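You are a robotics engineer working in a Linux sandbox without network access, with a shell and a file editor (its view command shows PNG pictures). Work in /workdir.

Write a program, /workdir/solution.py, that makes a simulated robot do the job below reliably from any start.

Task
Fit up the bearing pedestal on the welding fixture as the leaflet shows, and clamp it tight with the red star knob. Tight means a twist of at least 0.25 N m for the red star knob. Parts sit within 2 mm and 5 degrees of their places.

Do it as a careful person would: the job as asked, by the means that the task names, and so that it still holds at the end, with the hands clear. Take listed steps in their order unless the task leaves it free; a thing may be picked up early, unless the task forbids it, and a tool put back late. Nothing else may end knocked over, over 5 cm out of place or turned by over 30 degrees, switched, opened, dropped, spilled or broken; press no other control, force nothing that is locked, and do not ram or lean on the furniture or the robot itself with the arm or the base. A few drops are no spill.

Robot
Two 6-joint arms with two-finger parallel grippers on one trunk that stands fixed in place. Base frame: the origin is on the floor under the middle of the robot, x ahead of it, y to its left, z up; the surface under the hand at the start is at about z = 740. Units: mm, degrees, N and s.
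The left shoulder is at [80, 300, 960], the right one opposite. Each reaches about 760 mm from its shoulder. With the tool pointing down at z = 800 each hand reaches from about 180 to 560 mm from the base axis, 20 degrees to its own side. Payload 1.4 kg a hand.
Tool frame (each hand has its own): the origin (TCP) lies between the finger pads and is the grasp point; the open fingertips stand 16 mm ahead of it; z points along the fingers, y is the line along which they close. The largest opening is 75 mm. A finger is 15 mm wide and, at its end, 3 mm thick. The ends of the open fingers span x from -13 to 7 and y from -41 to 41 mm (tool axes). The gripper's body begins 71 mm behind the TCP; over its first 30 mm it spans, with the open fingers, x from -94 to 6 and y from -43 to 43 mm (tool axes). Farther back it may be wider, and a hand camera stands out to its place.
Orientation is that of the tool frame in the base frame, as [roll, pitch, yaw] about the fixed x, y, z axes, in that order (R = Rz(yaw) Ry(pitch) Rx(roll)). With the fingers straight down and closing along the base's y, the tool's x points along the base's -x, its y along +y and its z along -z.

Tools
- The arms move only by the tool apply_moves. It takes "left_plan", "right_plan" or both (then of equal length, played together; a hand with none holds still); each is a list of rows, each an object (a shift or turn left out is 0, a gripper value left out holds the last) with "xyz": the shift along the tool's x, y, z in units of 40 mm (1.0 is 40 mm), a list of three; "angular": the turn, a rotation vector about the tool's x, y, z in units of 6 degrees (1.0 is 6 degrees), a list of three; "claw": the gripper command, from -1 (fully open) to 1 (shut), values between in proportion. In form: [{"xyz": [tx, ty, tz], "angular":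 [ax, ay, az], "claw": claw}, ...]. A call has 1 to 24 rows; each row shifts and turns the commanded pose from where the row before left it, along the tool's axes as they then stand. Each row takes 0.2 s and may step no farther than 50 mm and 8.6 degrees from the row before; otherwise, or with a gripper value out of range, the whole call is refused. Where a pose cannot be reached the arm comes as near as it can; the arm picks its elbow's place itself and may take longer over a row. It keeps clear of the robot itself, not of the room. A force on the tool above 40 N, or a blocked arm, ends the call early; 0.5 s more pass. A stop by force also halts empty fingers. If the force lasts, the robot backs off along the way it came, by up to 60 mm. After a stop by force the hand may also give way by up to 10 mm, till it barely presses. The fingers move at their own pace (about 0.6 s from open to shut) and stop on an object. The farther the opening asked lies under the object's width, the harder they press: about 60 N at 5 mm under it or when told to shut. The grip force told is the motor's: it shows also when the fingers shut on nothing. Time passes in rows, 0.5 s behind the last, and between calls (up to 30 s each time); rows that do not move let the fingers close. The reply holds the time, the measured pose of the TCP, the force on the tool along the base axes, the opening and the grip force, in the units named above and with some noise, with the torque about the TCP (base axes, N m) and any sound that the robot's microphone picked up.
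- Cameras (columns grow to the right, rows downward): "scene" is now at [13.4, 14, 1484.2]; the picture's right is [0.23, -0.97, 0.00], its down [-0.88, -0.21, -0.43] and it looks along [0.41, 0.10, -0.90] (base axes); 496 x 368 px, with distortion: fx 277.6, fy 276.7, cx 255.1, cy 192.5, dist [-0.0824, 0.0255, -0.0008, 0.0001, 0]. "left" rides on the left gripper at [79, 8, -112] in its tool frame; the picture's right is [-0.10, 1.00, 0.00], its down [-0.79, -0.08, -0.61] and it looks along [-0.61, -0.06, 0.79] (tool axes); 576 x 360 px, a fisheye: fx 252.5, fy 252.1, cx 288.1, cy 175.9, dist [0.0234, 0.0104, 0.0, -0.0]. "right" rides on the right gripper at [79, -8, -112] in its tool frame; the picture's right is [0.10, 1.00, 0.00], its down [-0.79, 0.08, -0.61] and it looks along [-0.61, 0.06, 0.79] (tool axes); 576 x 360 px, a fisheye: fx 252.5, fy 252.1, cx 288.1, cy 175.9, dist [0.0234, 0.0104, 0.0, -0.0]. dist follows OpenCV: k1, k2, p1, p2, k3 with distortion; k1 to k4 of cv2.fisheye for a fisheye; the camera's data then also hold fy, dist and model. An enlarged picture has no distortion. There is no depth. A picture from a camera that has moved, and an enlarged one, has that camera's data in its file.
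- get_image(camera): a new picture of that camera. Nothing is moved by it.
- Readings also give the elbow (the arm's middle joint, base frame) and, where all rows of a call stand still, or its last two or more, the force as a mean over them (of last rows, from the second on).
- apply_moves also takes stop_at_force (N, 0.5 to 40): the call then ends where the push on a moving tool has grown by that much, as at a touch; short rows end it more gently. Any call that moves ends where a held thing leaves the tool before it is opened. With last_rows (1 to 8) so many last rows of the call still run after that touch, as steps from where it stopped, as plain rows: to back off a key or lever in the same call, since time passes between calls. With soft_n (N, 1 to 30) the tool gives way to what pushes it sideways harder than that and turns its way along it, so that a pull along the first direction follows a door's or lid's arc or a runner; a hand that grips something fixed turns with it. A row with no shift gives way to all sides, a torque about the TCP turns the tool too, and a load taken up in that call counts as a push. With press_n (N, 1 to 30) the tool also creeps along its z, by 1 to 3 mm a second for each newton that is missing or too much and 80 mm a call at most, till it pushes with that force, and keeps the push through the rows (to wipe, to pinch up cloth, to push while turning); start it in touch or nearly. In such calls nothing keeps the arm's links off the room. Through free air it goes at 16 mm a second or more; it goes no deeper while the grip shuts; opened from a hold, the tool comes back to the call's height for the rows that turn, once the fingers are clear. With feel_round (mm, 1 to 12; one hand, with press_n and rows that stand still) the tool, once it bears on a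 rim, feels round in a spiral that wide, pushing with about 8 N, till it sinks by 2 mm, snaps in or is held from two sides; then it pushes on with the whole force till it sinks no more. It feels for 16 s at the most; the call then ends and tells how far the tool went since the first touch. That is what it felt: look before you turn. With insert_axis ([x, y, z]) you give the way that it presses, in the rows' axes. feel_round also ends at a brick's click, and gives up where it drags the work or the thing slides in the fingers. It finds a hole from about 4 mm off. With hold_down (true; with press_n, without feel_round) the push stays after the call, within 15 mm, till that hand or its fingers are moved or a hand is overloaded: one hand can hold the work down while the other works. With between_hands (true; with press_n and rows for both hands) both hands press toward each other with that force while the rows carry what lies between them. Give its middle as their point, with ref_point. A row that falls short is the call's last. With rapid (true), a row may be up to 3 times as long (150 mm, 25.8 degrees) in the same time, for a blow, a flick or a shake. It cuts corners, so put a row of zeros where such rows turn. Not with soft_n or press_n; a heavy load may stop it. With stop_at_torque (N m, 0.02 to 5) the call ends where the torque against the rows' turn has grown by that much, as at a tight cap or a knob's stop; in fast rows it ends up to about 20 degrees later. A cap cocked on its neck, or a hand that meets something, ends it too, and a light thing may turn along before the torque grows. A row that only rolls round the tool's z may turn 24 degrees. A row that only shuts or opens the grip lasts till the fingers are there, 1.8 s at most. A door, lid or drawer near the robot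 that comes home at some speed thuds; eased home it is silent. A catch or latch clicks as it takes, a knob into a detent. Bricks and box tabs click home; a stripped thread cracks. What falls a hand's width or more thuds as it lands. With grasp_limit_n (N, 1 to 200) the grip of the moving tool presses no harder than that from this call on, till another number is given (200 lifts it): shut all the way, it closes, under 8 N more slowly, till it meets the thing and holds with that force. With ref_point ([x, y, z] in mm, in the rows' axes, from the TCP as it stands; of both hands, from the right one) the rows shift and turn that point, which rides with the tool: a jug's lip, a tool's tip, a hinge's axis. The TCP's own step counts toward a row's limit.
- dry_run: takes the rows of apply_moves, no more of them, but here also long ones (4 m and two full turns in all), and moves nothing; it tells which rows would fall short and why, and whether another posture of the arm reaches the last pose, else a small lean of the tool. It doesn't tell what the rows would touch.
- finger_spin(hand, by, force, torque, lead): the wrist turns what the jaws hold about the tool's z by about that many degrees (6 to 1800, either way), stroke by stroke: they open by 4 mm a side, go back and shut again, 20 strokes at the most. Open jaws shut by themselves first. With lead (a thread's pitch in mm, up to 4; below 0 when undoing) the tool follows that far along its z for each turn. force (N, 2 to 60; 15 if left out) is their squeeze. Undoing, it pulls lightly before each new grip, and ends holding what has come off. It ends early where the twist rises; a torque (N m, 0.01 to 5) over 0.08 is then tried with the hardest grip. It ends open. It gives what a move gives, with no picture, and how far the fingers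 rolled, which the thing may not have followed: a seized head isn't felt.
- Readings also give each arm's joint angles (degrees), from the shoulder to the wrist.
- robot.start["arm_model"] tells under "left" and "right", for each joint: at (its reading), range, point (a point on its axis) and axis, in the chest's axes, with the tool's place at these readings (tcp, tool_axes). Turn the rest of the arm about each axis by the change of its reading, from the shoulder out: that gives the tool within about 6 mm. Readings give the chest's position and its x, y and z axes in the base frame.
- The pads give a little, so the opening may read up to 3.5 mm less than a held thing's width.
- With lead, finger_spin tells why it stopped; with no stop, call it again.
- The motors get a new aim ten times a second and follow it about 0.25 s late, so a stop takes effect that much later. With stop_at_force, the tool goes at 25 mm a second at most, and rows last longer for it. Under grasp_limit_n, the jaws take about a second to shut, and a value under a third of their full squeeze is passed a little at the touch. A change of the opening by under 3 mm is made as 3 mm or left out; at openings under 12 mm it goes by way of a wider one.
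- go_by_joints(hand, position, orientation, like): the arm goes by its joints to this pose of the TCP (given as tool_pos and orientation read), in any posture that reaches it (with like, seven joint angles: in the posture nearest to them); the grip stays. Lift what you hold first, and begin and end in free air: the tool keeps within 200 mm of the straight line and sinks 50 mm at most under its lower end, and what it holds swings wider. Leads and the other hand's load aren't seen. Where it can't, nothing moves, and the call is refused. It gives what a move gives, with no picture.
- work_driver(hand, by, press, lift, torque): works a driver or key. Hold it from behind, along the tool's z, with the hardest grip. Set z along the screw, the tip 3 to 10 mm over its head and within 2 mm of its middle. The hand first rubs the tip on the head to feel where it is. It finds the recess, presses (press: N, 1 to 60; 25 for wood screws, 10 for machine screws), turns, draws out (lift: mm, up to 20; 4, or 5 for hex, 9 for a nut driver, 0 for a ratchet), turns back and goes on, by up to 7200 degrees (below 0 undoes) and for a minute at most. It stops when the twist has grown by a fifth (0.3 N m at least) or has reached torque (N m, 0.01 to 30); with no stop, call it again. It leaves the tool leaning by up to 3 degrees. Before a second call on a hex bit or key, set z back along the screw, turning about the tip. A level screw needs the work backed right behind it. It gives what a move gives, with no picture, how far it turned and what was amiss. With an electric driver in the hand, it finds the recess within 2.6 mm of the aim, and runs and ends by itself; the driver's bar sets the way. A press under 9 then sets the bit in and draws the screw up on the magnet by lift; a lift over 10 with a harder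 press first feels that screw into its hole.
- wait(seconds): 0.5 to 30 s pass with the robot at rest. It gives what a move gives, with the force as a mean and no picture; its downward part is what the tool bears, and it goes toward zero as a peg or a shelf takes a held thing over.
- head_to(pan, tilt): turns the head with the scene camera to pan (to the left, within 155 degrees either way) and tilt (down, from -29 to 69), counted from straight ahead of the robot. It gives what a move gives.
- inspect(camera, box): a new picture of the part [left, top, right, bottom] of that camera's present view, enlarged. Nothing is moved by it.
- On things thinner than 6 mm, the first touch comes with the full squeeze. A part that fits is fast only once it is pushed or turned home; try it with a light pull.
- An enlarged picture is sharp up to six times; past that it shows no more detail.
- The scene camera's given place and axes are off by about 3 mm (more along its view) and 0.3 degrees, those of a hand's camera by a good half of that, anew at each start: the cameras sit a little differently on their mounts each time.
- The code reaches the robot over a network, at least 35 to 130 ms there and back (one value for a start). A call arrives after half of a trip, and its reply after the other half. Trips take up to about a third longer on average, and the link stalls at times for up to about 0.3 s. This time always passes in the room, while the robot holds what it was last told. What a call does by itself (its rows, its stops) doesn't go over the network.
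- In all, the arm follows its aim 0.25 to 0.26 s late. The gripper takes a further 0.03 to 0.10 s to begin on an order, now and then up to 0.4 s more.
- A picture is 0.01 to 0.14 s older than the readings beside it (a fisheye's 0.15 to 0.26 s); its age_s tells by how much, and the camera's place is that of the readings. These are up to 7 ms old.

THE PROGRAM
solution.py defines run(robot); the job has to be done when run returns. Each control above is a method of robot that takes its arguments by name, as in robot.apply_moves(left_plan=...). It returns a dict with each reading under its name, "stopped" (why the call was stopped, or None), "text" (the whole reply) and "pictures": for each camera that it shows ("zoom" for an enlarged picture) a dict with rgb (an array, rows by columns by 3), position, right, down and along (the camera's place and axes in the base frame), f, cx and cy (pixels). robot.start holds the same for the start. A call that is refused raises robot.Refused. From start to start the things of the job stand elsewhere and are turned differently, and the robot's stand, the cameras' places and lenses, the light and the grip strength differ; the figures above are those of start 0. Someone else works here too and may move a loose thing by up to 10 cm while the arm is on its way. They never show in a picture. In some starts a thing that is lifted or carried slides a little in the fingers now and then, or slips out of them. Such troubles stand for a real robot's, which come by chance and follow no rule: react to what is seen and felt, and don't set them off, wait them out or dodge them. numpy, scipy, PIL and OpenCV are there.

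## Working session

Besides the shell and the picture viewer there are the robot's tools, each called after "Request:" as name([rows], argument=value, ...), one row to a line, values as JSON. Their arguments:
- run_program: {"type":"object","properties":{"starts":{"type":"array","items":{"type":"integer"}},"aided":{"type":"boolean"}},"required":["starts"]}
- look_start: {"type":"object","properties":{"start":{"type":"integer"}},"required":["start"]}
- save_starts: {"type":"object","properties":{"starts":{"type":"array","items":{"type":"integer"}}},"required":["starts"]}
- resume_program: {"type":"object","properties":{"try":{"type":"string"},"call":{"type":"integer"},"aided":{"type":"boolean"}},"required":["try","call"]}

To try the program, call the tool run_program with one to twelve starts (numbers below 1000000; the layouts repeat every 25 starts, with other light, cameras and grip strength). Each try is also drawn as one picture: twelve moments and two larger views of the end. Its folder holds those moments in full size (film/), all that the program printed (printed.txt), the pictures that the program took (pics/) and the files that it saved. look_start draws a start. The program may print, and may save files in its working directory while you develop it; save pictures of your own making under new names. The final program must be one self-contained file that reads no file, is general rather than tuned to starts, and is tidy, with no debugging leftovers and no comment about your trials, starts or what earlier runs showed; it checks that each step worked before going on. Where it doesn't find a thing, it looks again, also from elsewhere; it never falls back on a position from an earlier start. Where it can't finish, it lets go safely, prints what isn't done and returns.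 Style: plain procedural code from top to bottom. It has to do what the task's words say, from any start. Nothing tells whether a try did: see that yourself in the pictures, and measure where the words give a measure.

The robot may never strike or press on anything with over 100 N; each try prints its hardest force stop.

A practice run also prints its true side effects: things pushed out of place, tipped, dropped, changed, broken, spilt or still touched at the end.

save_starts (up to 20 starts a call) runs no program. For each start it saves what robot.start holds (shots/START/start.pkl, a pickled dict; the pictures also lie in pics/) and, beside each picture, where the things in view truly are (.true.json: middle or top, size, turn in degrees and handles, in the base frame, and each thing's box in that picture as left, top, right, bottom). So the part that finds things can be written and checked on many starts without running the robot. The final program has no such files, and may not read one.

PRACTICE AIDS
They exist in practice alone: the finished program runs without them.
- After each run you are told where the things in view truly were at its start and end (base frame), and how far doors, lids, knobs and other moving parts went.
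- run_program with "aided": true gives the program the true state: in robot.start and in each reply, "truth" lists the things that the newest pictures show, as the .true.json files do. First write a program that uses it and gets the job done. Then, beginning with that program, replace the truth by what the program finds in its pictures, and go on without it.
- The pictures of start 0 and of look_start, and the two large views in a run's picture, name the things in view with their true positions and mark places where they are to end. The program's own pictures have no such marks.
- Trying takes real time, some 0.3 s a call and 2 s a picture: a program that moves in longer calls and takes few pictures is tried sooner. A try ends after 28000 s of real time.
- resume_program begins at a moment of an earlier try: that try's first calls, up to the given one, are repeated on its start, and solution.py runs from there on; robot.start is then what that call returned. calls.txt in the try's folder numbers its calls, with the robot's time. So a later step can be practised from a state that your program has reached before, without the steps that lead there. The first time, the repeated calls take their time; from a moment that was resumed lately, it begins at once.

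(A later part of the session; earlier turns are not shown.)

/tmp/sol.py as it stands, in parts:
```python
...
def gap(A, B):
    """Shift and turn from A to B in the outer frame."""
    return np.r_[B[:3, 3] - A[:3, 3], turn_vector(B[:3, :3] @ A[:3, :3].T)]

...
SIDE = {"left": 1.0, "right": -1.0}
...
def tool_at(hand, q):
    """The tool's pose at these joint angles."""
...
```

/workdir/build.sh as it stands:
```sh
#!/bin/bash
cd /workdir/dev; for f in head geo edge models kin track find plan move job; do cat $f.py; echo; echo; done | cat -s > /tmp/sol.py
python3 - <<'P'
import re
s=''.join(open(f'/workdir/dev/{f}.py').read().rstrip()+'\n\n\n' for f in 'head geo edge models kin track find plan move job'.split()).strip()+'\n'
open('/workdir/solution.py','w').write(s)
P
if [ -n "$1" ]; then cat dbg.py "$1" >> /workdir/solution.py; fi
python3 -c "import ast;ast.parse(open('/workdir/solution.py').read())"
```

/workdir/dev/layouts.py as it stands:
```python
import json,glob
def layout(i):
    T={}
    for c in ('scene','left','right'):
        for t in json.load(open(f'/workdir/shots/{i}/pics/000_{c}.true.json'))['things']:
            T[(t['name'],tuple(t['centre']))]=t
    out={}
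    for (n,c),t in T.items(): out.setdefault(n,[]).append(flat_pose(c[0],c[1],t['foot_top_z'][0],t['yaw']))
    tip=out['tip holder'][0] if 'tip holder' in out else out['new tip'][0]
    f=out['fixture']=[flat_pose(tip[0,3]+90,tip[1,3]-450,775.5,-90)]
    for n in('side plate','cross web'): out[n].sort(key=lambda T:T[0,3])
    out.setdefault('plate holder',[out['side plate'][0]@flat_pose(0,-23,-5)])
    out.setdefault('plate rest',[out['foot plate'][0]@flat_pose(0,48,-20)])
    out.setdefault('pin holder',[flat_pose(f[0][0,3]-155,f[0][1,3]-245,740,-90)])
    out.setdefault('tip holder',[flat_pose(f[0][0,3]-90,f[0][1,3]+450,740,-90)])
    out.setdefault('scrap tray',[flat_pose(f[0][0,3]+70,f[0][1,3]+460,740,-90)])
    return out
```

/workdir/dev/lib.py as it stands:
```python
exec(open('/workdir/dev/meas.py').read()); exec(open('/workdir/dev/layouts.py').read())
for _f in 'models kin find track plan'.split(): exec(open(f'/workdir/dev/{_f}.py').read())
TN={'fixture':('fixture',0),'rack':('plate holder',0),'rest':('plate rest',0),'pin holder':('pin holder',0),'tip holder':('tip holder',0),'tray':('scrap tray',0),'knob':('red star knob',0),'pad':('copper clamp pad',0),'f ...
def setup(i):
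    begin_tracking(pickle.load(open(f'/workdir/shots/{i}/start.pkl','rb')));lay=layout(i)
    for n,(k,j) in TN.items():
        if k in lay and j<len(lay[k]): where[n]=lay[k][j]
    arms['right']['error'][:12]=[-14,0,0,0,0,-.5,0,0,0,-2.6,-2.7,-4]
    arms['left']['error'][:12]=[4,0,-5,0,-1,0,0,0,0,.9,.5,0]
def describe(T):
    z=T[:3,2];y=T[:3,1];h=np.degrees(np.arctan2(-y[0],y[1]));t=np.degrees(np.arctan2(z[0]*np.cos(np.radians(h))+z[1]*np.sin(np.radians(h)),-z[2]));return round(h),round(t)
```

Request:
resume_program(try="011_start0", call=32)

```text
start 0: the program ran to its end; ended at 193 s after 58 calls; force stops 0; side effects: none; picture: runs/013_start0/film.png
truly, at the start (base frame, mm): locating pin middle [285.0, 225.0, 762.0], turned -144.0 degrees; locating pin middle [634.0, -228.0, 762.0], turned 142.0 degrees; foot plate middle [440.0, 299.0, 763.0], turned -116.0 degrees; top plate middle [526.0, 257.0, 763.0], turned -116.0 degrees; side plate middle [489.0, -224.0, 774.0], turned -86.0 degrees; cross web middle [397.0, -230.0, 769.0], turned -86.0 degrees; side plate middle [535.0, -221.0, 774.0], turned -86.0 degrees; cross web middle [443.0, -227.0, 769.0], turned -86.0 degrees; turned boss middle [304.0, 439.0, 751.0], turned -27.0 degrees; copper clamp pad middle [323.0, 367.0, 745.0], turned 9.0 degrees; red star knob middle [323.0, -31.0, 753.0], turned -131.0 degrees; plate rest middle [483.0, 278.0, 750.0], turned -116.0 degrees; plate holder middle [466.0, -225.0, 749.0], turned -86.0 degrees; pin holder middle [315.0, -205.0, 751.0], turned -90.0 degrees; new tip middle [380.0, 490.0, 767.0], turned -90.0 degrees; tip holder middle [380.0, 490.0, 747.0], turned -90.0 degrees
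truly, at the end (base frame, mm): locating pin middle [285.0, 225.0, 762.0], turned -144.0 degrees; locating pin middle [634.0, -228.0, 762.0], turned 142.0 degrees; foot plate middle [440.0, 299.0, 763.0], turned -116.0 degrees; top plate middle [526.0, 257.0, 763.0], turned -116.0 degrees; side plate middle [489.0, -224.0, 774.0], turned -86.0 degrees; cross web middle [397.0, -230.0, 769.0], turned -86.0 degrees; side plate middle [535.0, -221.0, 774.0], turned -86.0 degrees; cross web middle [443.0, -227.0, 769.0], turned -86.0 degrees; turned boss middle [304.0, 439.0, 751.0], turned -27.0 degrees; copper clamp pad middle [323.0, 367.0, 745.0], turned 9.0 degrees; red star knob middle [323.0, -31.0, 753.0], turned -131.0 degrees; rusty flat bar middle [65.0, -692.0, 826.0], turned -88.0 degrees; rusty flat bar middle [137.0, -689.0, 826.0], turned -88.0 degrees; rusty flat bar middle [-7.0, -691.0, 826.0], turned -86.0 degrees; rusty flat bar middle [207.0, -691.0, 826.0], turned -93.0 degrees; gas nozzle middle [380.0, 640.0, 856.0], turned -90.0 degrees
```

```bash
cd /workdir; export OMP_NUM_THREADS=1; python3 - <<'E'
exec(open('/workdir/dev/lib.py').read())
out=pickle.load(open(glob.glob('runs/013*/k.pkl')[0],'rb'))
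def jac(h,q):
    T=tool_at(h,q);return np.array([gap(T,tool_at(h,q+d))*100 for d in .01*np.eye(6)]).T
for h in SIDE:
    E=[];Tq=[]
    for hh,qc,q,W in out:
        if hh!=h: continue
        J=jac(h,q)*np.r_[[180/np.pi/1000]*3,[1]*3][:,None]
        E.append(np.radians(qc-q));Tq.append(-J.T@W)
    E=np.array(E);Tq=np.array(Tq)
    for j in range(6):
        c=np.polyfit(E[:,j],Tq[:,j],1);print(h,j,c,'resid',np.std(np.polyval(c,E[:,j])-Tq[:,j]).round(3),'range deg',np.degrees(np.ptp(E[:,j])).round(2),'tau',np.ptp(Tq[:,j]).round(2))
E
```

```text
left 0 [306.87  -1.07] resid 0.525 range deg 1.33 tau 7.88
left 1 [317.08   0.87] resid 1.484 range deg 1.89 tau 12.02
left 2 [153.26   1.29] resid 1.96 range deg 1.44 tau 9.82
left 3 [10.6  -0.33] resid 1.033 range deg 5.31 tau 4.33
left 4 [ 9.35 -0.01] resid 0.107 range deg 7.17 tau 1.06
left 5 [9.46 0.08] resid 0.033 range deg 6.29 tau 1.04
right 0 [284.87  -0.01] resid 0.533 range deg 1.39 tau 8.01
right 1 [281.18  -1.55] resid 1.722 range deg 2.24 tau 12.33
right 2 [-94.08  -1.15] resid 2.933 range deg 1.1 tau 11.73
right 3 [60.72 -0.59] resid 1.786 range deg 5.17 tau 6.61
right 4 [10.32 -0.02] resid 0.112 range deg 6.96 tau 1.17
right 5 [ 9.44 -0.08] resid 0.053 range deg 6.03 tau 1.0
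```

```bash
cd /workdir; ls dev runs; cat dev/build.sh; wc -l dev/*.py
```

```text
dev:
base.py
dbg.py
edge.py
find.py
geo.py
head.py
job.py
kin.py
layouts.py
lib.py
meas.py
models.py
mont.py
move.py
plan.py
track.py
vm.py

runs:
001_start0
003_start0
004_start0
005_start0
006_start0
006_start25
006_start50
007_start3
008_start0
009_start6
010_start29
010_start30
010_start31
010_start32
010_start34
010_start36
010_start38
010_start42
011_start0
012_start0
013_start0
   39 dev/base.py
   39 dev/dbg.py
  265 dev/edge.py
   70 dev/find.py
   92 dev/geo.py
    1 dev/head.py
   74 dev/job.py
   89 dev/kin.py
   17 dev/layouts.py
   11 dev/lib.py
   42 dev/meas.py
   78 dev/models.py
   17 dev/mont.py
  116 dev/move.py
  152 dev/plan.py
  111 dev/track.py
    8 dev/vm.py
 1221 totalcat: dev/build.sh: No such file or directory
```

```bash
cd /workdir/dev; cat head.py geo.py edge.py models.py
```

```text
"""Fits up the bearing pedestal on the welding fixture and clamps it with the star knob."""
import functools

import cv2
import numpy as np
from scipy.spatial.transform import Rotation

# ---------------------------------------------------------------- poses


def turn(vector):
    """Rotation matrix of a rotation vector in degrees."""
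    return cv2.Rodrigues(np.radians(np.array(vector, float)))[0]


def turn_vector(R):
    return Rotation.from_matrix(R).as_rotvec(degrees=True)


def pose(p=(0, 0, 0), R=np.eye(3)):
    T = np.eye(4)
    T[:3, :3] = R
    T[:3, 3] = p
    return T


def flat_pose(x, y, z, yaw=0.0):
    return pose((x, y, z), turn((0, 0, yaw)))


def inv(T):
    return pose(-T[:3, :3].T @ T[:3, 3], T[:3, :3].T)


def carry(T, points):
    return np.asarray(points, float) @ T[:3, :3].T + T[:3, 3]


def nudged(T, step):
    """T shifted (mm) and turned (degrees) along and about its own axes."""
    return T @ pose(step[:3], turn(step[3:]))


def raised(T, height):
    return pose((0, 0, height)) @ T


def gap(A, B):
    """Shift and turn from A to B in the outer frame."""
    return np.r_[B[:3, 3] - A[:3, 3], turn_vector(B[:3, :3] @ A[:3, :3].T)]


def yaw_of(T):
    return np.degrees(np.arctan2(T[1, 0], T[0, 0]))


def lean_of(T):
    return np.degrees(np.arccos(np.clip(T[2, 2], -1, 1)))


def unit(v):
    return v / (np.linalg.norm(v, axis=-1, keepdims=True) + 1e-12)


norm = np.linalg.norm

# ---------------------------------------------------------------- cameras


def camera_pose(pic):
    u, _, vt = np.linalg.svd(np.column_stack([pic["right"], pic["down"], pic["along"]]))
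    return pose(pic["position"], u @ vt)


def project(pic, P):
    """Pixels of points given in the camera's frame."""
    model = pic.get("model")
    if model == "fisheye":
        k = pic["dist"]
        r = np.hypot(P[..., 0], P[..., 1]) + 1e-9
        a = np.arctan2(r, P[..., 2])
        scale = a * (1 + k[0] * a**2 + k[1] * a**4 + k[2] * a**6 + k[3] * a**8) / r
        x, y = P[..., 0] * scale, P[..., 1] * scale
    else:
        z = np.maximum(P[..., 2], 1e-3)
        x, y = P[..., 0] / z, P[..., 1] / z
        if model == "radial":
            k1, k2, p1, p2, k3 = pic["dist"]
            s = np.minimum(x * x + y * y, 4.0)
            g = 1 + k1 * s + k2 * s**2 + k3 * s**3
            x, y = (x * g + 2 * p1 * x * y + p2 * (s + 2 * x * x),
                    y * g + 2 * p2 * x * y + p1 * (s + 2 * y * y))
    return np.stack([pic["f"] * x + pic["cx"], pic.get("fy", pic["f"]) * y + pic["cy"]], -1)
# ---------------------------------------------------------------- solids
# A model is a list of prisms. A prism holds its edges, with the normals of the
# two faces that meet there, and a raster of its cross-section for hiding.

RASTER = 4.0


def circle(r, x=0.0, y=0.0, n=48):
    a = np.arange(n) * 2 * np.pi / n
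    return np.column_stack([x + r * np.cos(a), y + r * np.sin(a)])


def oblong(w, d, x=0.0, y=0.0):
    return np.array([[-w, -d], [w, -d], [w, d], [-w, d]]) / 2 + (x, y)


def mirrored(half):
    """Closed outline from its right half, listed from the bottom up."""
    half = np.array(half, float)
    return np.vstack([half, half[::-1] * (-1, 1)])


def prism(outline, z0, z1, holes=(), narrowed=None, frame=np.eye(4), rims=(1, 1), bores=True):
    core = outline if narrowed is None else narrowed
    edges = []
    for k, loop in enumerate([outline] + [h[::-1] for h in holes]):
        n = len(loop)
        low = np.column_stack([loop, np.full(n, z0)])
        top = np.column_stack([loop if k else core, np.full(n, z1)])
        side = unit(np.cross(np.roll(low, -1, 0) - low, top - low))
        before = np.roll(side, 1, 0)
        up = np.tile([0.0, 0.0, 1.0], (n, 1))
        sharp = np.ones((n, 1))
        if rims[1]:
            edges.append(np.hstack([top, np.roll(top, -1, 0), side, up, sharp]))
        if k == 0 or bores:
            if rims[0]:
                edges.append(np.hstack([low, np.roll(low, -1, 0), side, -up, sharp]))
            edges.append(np.hstack([low, top, side, before, (side * before).sum(1, keepdims=True) < 0.8]))
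    e = np.vstack(edges)
    R = frame[:3, :3]
    e = np.hstack([carry(frame, e[:, :3]), carry(frame, e[:, 3:6]), e[:, 6:9] @ R.T, e[:, 9:12] @ R.T, e[:, 12:]])
    lo, hi = core.min(0), core.max(0)
    section = np.zeros(np.ceil((hi - lo) * RASTER).astype(int)[::-1] + 2, np.uint8)
    cv2.fillPoly(section, [np.round((p - lo) * RASTER).astype(np.int32) for p in [core, *holes]], 1)
    section = cv2.erode(section, np.ones((3, 3)), borderValue=0)
    return dict(edges=e, into=inv(frame), lo=np.r_[lo, z0] + 0.15, hi=np.r_[hi, z1] - 0.15, section=section)


def placed(model, T):
    """The model moved by T."""
    R = T[:3, :3]
    moved = []
    for s in model:
        e = s["edges"]
        e = np.hstack([carry(T, e[:, :3]), carry(T, e[:, 3:6]), e[:, 6:9] @ R.T, e[:, 9:12] @ R.T, e[:, 12:]])
        moved.append(dict(s, edges=e, into=s["into"] @ inv(T)))
    return moved


def inside(solid, q):
    """Whether points, given in the solid's own frame, lie in its cross-section."""
    cell = np.round((q[..., :2] - solid["lo"][:2] + 0.15) * RASTER).astype(int)
    h, w = solid["section"].shape
    return solid["section"][np.clip(cell[..., 1], 0, h - 1), np.clip(cell[..., 0], 0, w - 1)] > 0


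def hidden(solids, eye, points):
    out = np.zeros(len(points), bool)
    for s in solids:
        p = carry(s["into"], points)
        d = carry(s["into"], eye) - p + 1e-9
        a, b = (s["lo"] - p) / d, (s["hi"] - p) / d
        near = np.maximum(np.minimum(a, b).max(1), 0.0)
        far = np.minimum(np.maximum(a, b).min(1), 1.0)
        k = np.flatnonzero((near < far) & ~out)
        if len(k):
            t = near[k, None] + (far - near)[k, None] * np.linspace(0, 1, 20)
            out[k] = inside(s, p[k, None] + t[..., None] * d[k, None]).any(1)
    return out


def visible_edges(pic, model, seen_as, screens=(), spacing=5.0, margin=3):
    """Points on the model's visible edges, with the edges' directions.

    seen_as is the model's pose in the camera's frame; screens are solids in that frame."""
    eye = inv(seen_as)[:3, 3]
    e = np.vstack([s["edges"] for s in model])
    view = unit(eye - (e[:, :3] + e[:, 3:6]) / 2)
    f1, f2 = (view * e[:, 6:9]).sum(1), (view * e[:, 9:12]).sum(1)
    ids = np.flatnonzero(np.where(e[:, 12] > 0, np.maximum(f1, f2) > 0, f1 * f2 < 0))
    a, b = e[ids, :3], e[ids, 3:6]
    length = norm(project(pic, carry(seen_as, a)) - project(pic, carry(seen_as, b)), axis=1)
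    total = np.cumsum(np.minimum(length, 1500))
    at = np.arange(spacing / 2, total[-1], spacing)
    k = np.searchsorted(total, at)
    part = 1 - (total[k] - at) / np.minimum(length, 1500)[k]
    points, along = a[k] + part[:, None] * (b - a)[k], unit(b - a)[k]
    P = carry(seen_as, points)
    uv = project(pic, P)
    h, w = pic["rgb"].shape[:2]
    ok = (P[:, 2] > 10) & (uv > margin).all(1) & (uv < (w - 1 - margin, h - 1 - margin)).all(1)
    ok[ok] = ~hidden(model, eye, points[ok])
    ok[ok] = ~hidden(screens, np.zeros(3), P[ok])
    return points[ok], along[ok], ids[k][ok], part[ok]


# ---------------------------------------------------------------- fitting models to pictures


def tones(pic, blur):
    """The picture, smoothed, on a scale where dark and bright edges count alike."""
    if ("tones", blur) not in pic:
        pic["tones", blur] = cv2.GaussianBlur(np.sqrt(pic["rgb"].astype(np.float32) + 6), (0, 0), blur)
    return pic["tones", blur]


def across(pic, seen_as, points, along):
    uv = project(pic, carry(seen_as, points))
    t = unit(project(pic, carry(seen_as, points + 0.1 * along)) - uv)
    return uv, np.column_stack([-t[:, 1], t[:, 0]])


def edge_profile(pic, uv, normal, reach, blur=0.8):
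    """Strength of the step in tone at each whole pixel along the normals."""
    s = np.arange(-reach - 1, reach + 2, dtype=np.float32)
    tangent = normal[:, ::-1] * (1, -1)
    total = 0
    for side in (-2, 0, 2):
        at = ((uv + side * tangent)[:, None] + s[None, :, None] * normal[:, None]).astype(np.float32)
        total = total + cv2.remap(tones(pic, blur), at, None, cv2.INTER_LINEAR, borderMode=cv2.BORDER_REPLICATE)
    return norm(total[:, 2:] - total[:, :-2], axis=2) / 3


def nearest_edges(pic, uv, normal, reach, floor=0.35):
    """Offset to the likeliest picture edge along each normal, and its weight."""
    g = edge_profile(pic, uv, normal, reach + 1)
    left, mid, right = g[:, :-2], g[:, 1:-1], g[:, 2:]
    s = np.arange(-reach, reach + 1)
    peak = (mid >= left) & (mid > right) & (mid > floor)
    merit = peak * mid / (mid + 3 * floor) / (1 + (s / (0.6 * reach)) ** 2)
    i, k = np.arange(len(uv)), merit.argmax(1)
    bend = np.minimum(left[i, k] - 2 * mid[i, k] + right[i, k], -1e-6)
    offset = s[k] + np.clip(0.5 * (left[i, k] - right[i, k]) / bend, -0.5, 0.5)
    return offset, peak[i, k] * mid[i, k] / (mid[i, k] + 2 * floor)


def edge_maps(pic, slack):
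    """For eight directions: how surely an edge of that direction lies within slack pixels."""
    if "sharp maps" not in pic:
        t = tones(pic, 1.0)
        gx, gy = cv2.Sobel(t, -1, 1, 0) / 4, cv2.Sobel(t, -1, 0, 1) / 4
        xx, xy, yy = (gx * gx).sum(2), (gx * gy).sum(2), (gy * gy).sum(2)
        pic["sharp maps"] = []
        for a in np.arange(8) * np.pi / 8:
            c, s = float(np.cos(a)), float(np.sin(a))
            power = np.maximum(c * c * xx + 2 * c * s * xy + s * s * yy, 0)
            m = np.maximum(np.sqrt(power) - 2 * np.sqrt(np.maximum(xx + yy - power, 0)) - 0.25, 0)
            pic["sharp maps"].append(m / (m + 0.5))
    if ("maps", slack) not in pic:
        disc = cv2.getStructuringElement(cv2.MORPH_ELLIPSE, (2 * slack - 1, 2 * slack - 1))
        wide = [cv2.GaussianBlur(cv2.dilate(m, disc), (0, 0), 0.5 * slack + 0.3) for m in pic["sharp maps"]]
        pic["maps", slack] = np.array([m - 0.6 * cv2.blur(m, (8 * slack + 15, 8 * slack + 15)) for m in wide])
    return pic["maps", slack]


def edge_score(maps, uv, normal):
    """For each row of pixels, how well edges with these normals lie there."""
    way = np.round(np.arctan2(normal[..., 1], normal[..., 0]) * 8 / np.pi).astype(int) % 8
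    u, v = np.round(uv).astype(int).transpose(2, 0, 1)
    _, h, w = maps.shape
    seen = (u >= 0) & (u < w) & (v >= 0) & (v < h)
    return (maps[way, v.clip(0, h - 1), u.clip(0, w - 1)] * seen).mean(1)


def search(pic, model, guess, spread, screens=(), keep=3):
    """The poses near guess that best lay the model's edges on the picture's.

    spread is the guess's covariance along and about the model's axes."""
    points, along, _, _ = visible_edges(pic, model, guess, screens)
    if len(points) < 12:
        return [guess]
    points, along = points[::len(points) // 200 + 1], along[::len(points) // 200 + 1]
    uv, normal = across(pic, guess, points, along)
    root = np.linalg.cholesky(spread + 1e-8 * np.eye(6))
    wander = max(norm(project(pic, carry(nudged(guess, r), points)) - uv, axis=1).mean() for r in root.T)
    if wander < 1.5:
        return [guess]
    rng = np.random.default_rng(0)
    z = rng.normal(size=(int(np.clip(200 * wander, 600, 4000)), 6)) * 1.3
    z[0] = 0
    for slack in [s for s in (10, 6, 3) if s < wander * 0.7] + [2, 1]:
        x = z @ root.T
        R = guess[:3, :3] @ Rotation.from_rotvec(x[:, 3:], degrees=True).as_matrix()
        P = points @ R.transpose(0, 2, 1) + carry(guess, x[:, :3])[:, None]
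        at = project(pic, P)
        t = project(pic, P + 0.1 * along @ R.transpose(0, 2, 1)) - at
        score = edge_score(edge_maps(pic, slack), at, t[..., ::-1] * (-1, 1))
        order = np.argsort(0.003 * (z * z).sum(1) - score)
        best = []
        while len(order) and len(best) < 12:
            best.append(order[0])
            order = order[norm(at[order, ::10] - at[order[0], ::10], axis=2).mean(1) > 1.5 * slack]
        found = [nudged(guess, x[k]) for k in best[:keep]]
        sizes = rng.choice([0.3, 0.6, 1.2], size=(len(best), 120, 1)) * min(slack / wander, 0.6)
        sizes[:, 0] = 0
        z = (z[best][:, None] + sizes * rng.normal(size=(len(best), 120, 6))).reshape(-1, 6)
    return found


def step_between(A, B):
    """The step that nudges A into B."""
    D = inv(A) @ B
    return np.r_[D[:3, 3], turn_vector(D[:3, :3])]


def refine(pics, model, start, guess, spread, screens=(), reaches=(6, 4, 3, 2, 2)):
    """Fits the model to pictures taken from one place.

    Returns its pose, the information that the edges gave on it, and the share of its edges found."""
    S, prior = start, np.linalg.inv(spread + 1e-8 * np.eye(6))
    info, share = np.zeros((6, 6)), 0.0
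    for n, reach in enumerate(reaches):
        if n % 2 == 0:
            samples = [visible_edges(pic, model, S, screens, 4.0)[:2] for pic in pics]
        rows, misses, weights = [], [], []
        for pic, (points, along) in zip(pics, samples):
            if len(points):
                uv, normal = across(pic, S, points, along)
                offset, weight = nearest_edges(pic, uv, normal, reach)
                moved = [project(pic, carry(nudged(S, d), points)) - uv for d in 0.01 * np.eye(6)]
                rows.append(np.column_stack([(m * normal).sum(1) * 100 for m in moved]))
                misses.append(offset)
                weights.append(weight)
        if sum(map(len, misses)) < 12:
            return S, np.zeros((6, 6)), 0.0
        J, miss, weight = np.vstack(rows), np.concatenate(misses), np.concatenate(weights)
        pull, x = step_between(S, guess), np.zeros(6)
        for _ in range(6):
            w = weight / (1 + ((miss - J @ x) / (0.3 * reach)) ** 2) * min(1.0, 12 / np.sqrt(len(miss))) * 0.5
            info = (J.T * w) @ J
            x = np.linalg.solve(info + prior, (J.T * w) @ miss + prior @ pull)
        S = nudged(S, x)
        share = np.mean((weight > 0) & (np.abs(miss - J @ x) < 1.2))
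    return S, info, share


def locate(pics, model, guess, spread, screens=()):
    """Searches the first picture for the model and refines the best finds on all."""
    fits = [refine(pics, model, S, guess, spread, screens) for S in search(pics[0], model, guess, spread, screens)]
    prior = np.linalg.inv(spread + 1e-8 * np.eye(6))
    return max(fits, key=lambda f: f[2] - 0.004 * step_between(guess, f[0]) @ prior @ step_between(guess, f[0]))


def adjoint(T):
    """Turns a step in the frame T into the same step in the outer frame."""
    R, (x, y, z) = T[:3, :3], T[:3, 3]
    lever = np.radians([[0, -z, y], [z, 0, -x], [-y, x, 0]])
    return np.block([[R, lever @ R], [np.zeros((3, 3)), R]])


def spread_of(shift, angle, about=np.eye(4)):
    """Covariance of a pose that may be off by these shifts and angles in the frame about."""
    A = adjoint(about) * np.r_[np.broadcast_to(shift, 3), np.broadcast_to(angle, 3)]
    return A @ A.T
# ---------------------------------------------------------------- the things
# Each has its origin in the middle of its underside, x along its length and z up.
# The fixture's origin lies in its top face, with y pointing away from the robot.

TABLE = 740.0
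STUD_TOP = 106.8
UPRIGHT = pose(R=turn((90, 0, 0)))


def star(lobe_at, lobe, core, n=120):
    a = np.arange(n) * 2 * np.pi / n
    b = (a + np.pi / 6) % (np.pi / 3) - np.pi / 6
    chord = lobe**2 - (lobe_at * np.sin(b)) ** 2
    r = np.maximum(np.where(chord > 0, lobe_at * np.cos(b) + np.sqrt(np.abs(chord)), 0), core)
    return np.column_stack([r * np.cos(a), r * np.sin(a)])


GRID = [circle(8.3, x, y) for x in (-100, -50, 0, 50, 100) for y in (-50, 0, 50) if x or y]
FIXTURE = [prism(oblong(250, 149.6), -32, 0, GRID, bores=False, rims=(0, 1)),
           prism(circle(22.1), 0, 10), prism(circle(4.85, n=36), 10, STUD_TOP, rims=(0, 1))]
PIN = [prism(circle(7.8), 0, 16.6, rims=(1, 0)), prism(circle(12), 16.6, 26.3),
       prism(circle(6), 26.3, 39, rims=(1, 0)), prism(circle(6), 39, 44, narrowed=circle(3.5), rims=(0, 1))]
FOOT = [prism(oblong(128, 58), 0, 6, [circle(7.2), circle(6.5, 50), circle(6.5, -50)]
              + [oblong(17.2, 7.2, x, y) for x in (-33, 33) for y in (-18, 18)])]
SIDE_PLATE = [prism(mirrored([(25, 5.5), (25, 0), (41, 0), (41, 5.5), (48, 5.5), (40, 53.5), (30.55, 53.5),
                              (30.55, 29.3), (23.45, 29.3), (23.45, 53.5), (13, 53.5), (13, 59)]),
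                    -3, 3, frame=UPRIGHT)]
WEB = [prism(mirrored([(14.5, 0), (14.5, 24.7), (21.5, 24.7), (21.5, 0), (29, 0), (29, 48)]), -3, 3, frame=UPRIGHT)]
TOP = [prism(oblong(80, 58), 0, 6, [circle(10.3), oblong(27.1, 7, 0, 18), oblong(27.1, 7, 0, -18)])]
BOSS = [prism(circle(10), 0, 5.3, rims=(1, 0)), prism(circle(17), 5.3, 21, [circle(5.6)], bores=False)]
PAD = [prism(circle(20), 0, 10, [circle(6.0)], bores=False)]
KNOB = [prism(circle(11.1), 0, 13.3, rims=(1, 0)), prism(star(16.1, 7.1, 16.3), 13.3, 25.5, [circle(5.4)], bores=False)]
RACK = [prism(oblong(120, 180), 0, 18.8, [oblong(98.8, 7.5, 0, 23), oblong(98.8, 7.5, 0, 69),
                                          oblong(61, 7.5, 0, -23), oblong(61, 7.5, 0, -69)], bores=False, rims=(0, 1))]
REST = [prism(oblong(100, 170), 0, 8, rims=(0, 1))] + [prism(oblong(10, 158, x), 8, 20, rims=(0, 1)) for x in (-31, 31)]
PIN_HOLDER = [prism(oblong(110, 50), 0, 22, [circle(8.7, -28.5), circle(8.7, 28.5)], bores=False)]
TIP_HOLDER = [prism(oblong(60, 60), 0, 15), prism(circle(5.5), 15, 49, narrowed=circle(4))]
TRAY = [prism(oblong(100, 80), 0, 28)]

# What stands fixed on the bench with the fixture: its lugs, the welding gun and the leaning leaflets.
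FITTINGS = ([prism(oblong(296, 26), -35, -22), prism(oblong(330, 80, -735, -90), -35, 120)]
            + [prism(oblong(1040, 300, -305, 338 + 12 * k), -35, 28 * k - 7) for k in range(10)])

# Colours as log red/green, log green/blue and log brightness against the table, with their spread.
BLACK = (-0.02, -0.07, -0.95), (0.10, 0.10, 0.30)
STEEL = (-0.06, -0.09, -0.45), (0.05, 0.06, 0.40)
GREY = (-0.02, -0.04, -0.80), (0.06, 0.07, 0.55)
WOOD = (0.15, 0.22, -0.10), (0.07, 0.09, 0.40)
BRASS = (0.23, 0.85, -0.45), (0.13, 0.35, 1.00)
COPPER = (0.45, 0.38, -0.50), (0.15, 0.17, 0.80)
RED = (0.75, 0.03, -0.70), (0.22, 0.13, 0.60)
YELLOW = (0.17, 1.05, 0.10), (0.12, 0.35, 0.60)

# Name: model, colour, and the turn about z after which it looks the same (0 if it is round).
THINGS = {
    "fixture": (FIXTURE, BLACK, 180), "rack": (RACK, WOOD, 360), "rest": (REST, STEEL, 360),
    "pin holder": (PIN_HOLDER, WOOD, 180), "tip holder": (TIP_HOLDER, WOOD, 90), "tray": (TRAY, YELLOW, 180),
    "first pin": (PIN, BRASS, 0), "second pin": (PIN, BRASS, 0), "foot plate": (FOOT, STEEL, 180),
    "first side plate": (SIDE_PLATE, STEEL, 180), "second side plate": (SIDE_PLATE, STEEL, 180),
    "first web": (WEB, STEEL, 180), "second web": (WEB, STEEL, 180), "top plate": (TOP, STEEL, 180),
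    "boss": (BOSS, GREY, 0), "pad": (PAD, COPPER, 0), "knob": (KNOB, RED, 60),
}
MODEL, COLOUR, PERIOD = ({name: row[k] for name, row in THINGS.items()} for k in range(3))

# Where the plates wait, in their holders' frames.
HOMES = {
    "rack": {"first side plate": pose((0, 69, 5)), "second side plate": pose((0, 23, 5)),
             "first web": pose((0, -23, 5)), "second web": pose((0, -69, 5))},
    "rest": {"foot plate": pose((0, -48, 20)), "top plate": pose((0, 48, 20))},
}

# The leaflet's steps in their order, with each part's seat in the fixture's frame.
SEATS = {
    "first pin": pose((-50, 0, -16.6)), "second pin": pose((50, 0, -16.6)), "foot plate": pose((0, 0, 10)),
    "first side plate": pose((0, 18, 10.5)), "second side plate": pose((0, -18, 10.5)),
    "first web": flat_pose(-27, 0, 16, 90), "second web": flat_pose(27, 0, 16, 90),
    "top plate": pose((0, 0, 64)), "boss": pose((0, 0, 64.7)), "pad": pose((0, 0, 85.7)), "knob": pose((0, 0, 95.7)),
}
```

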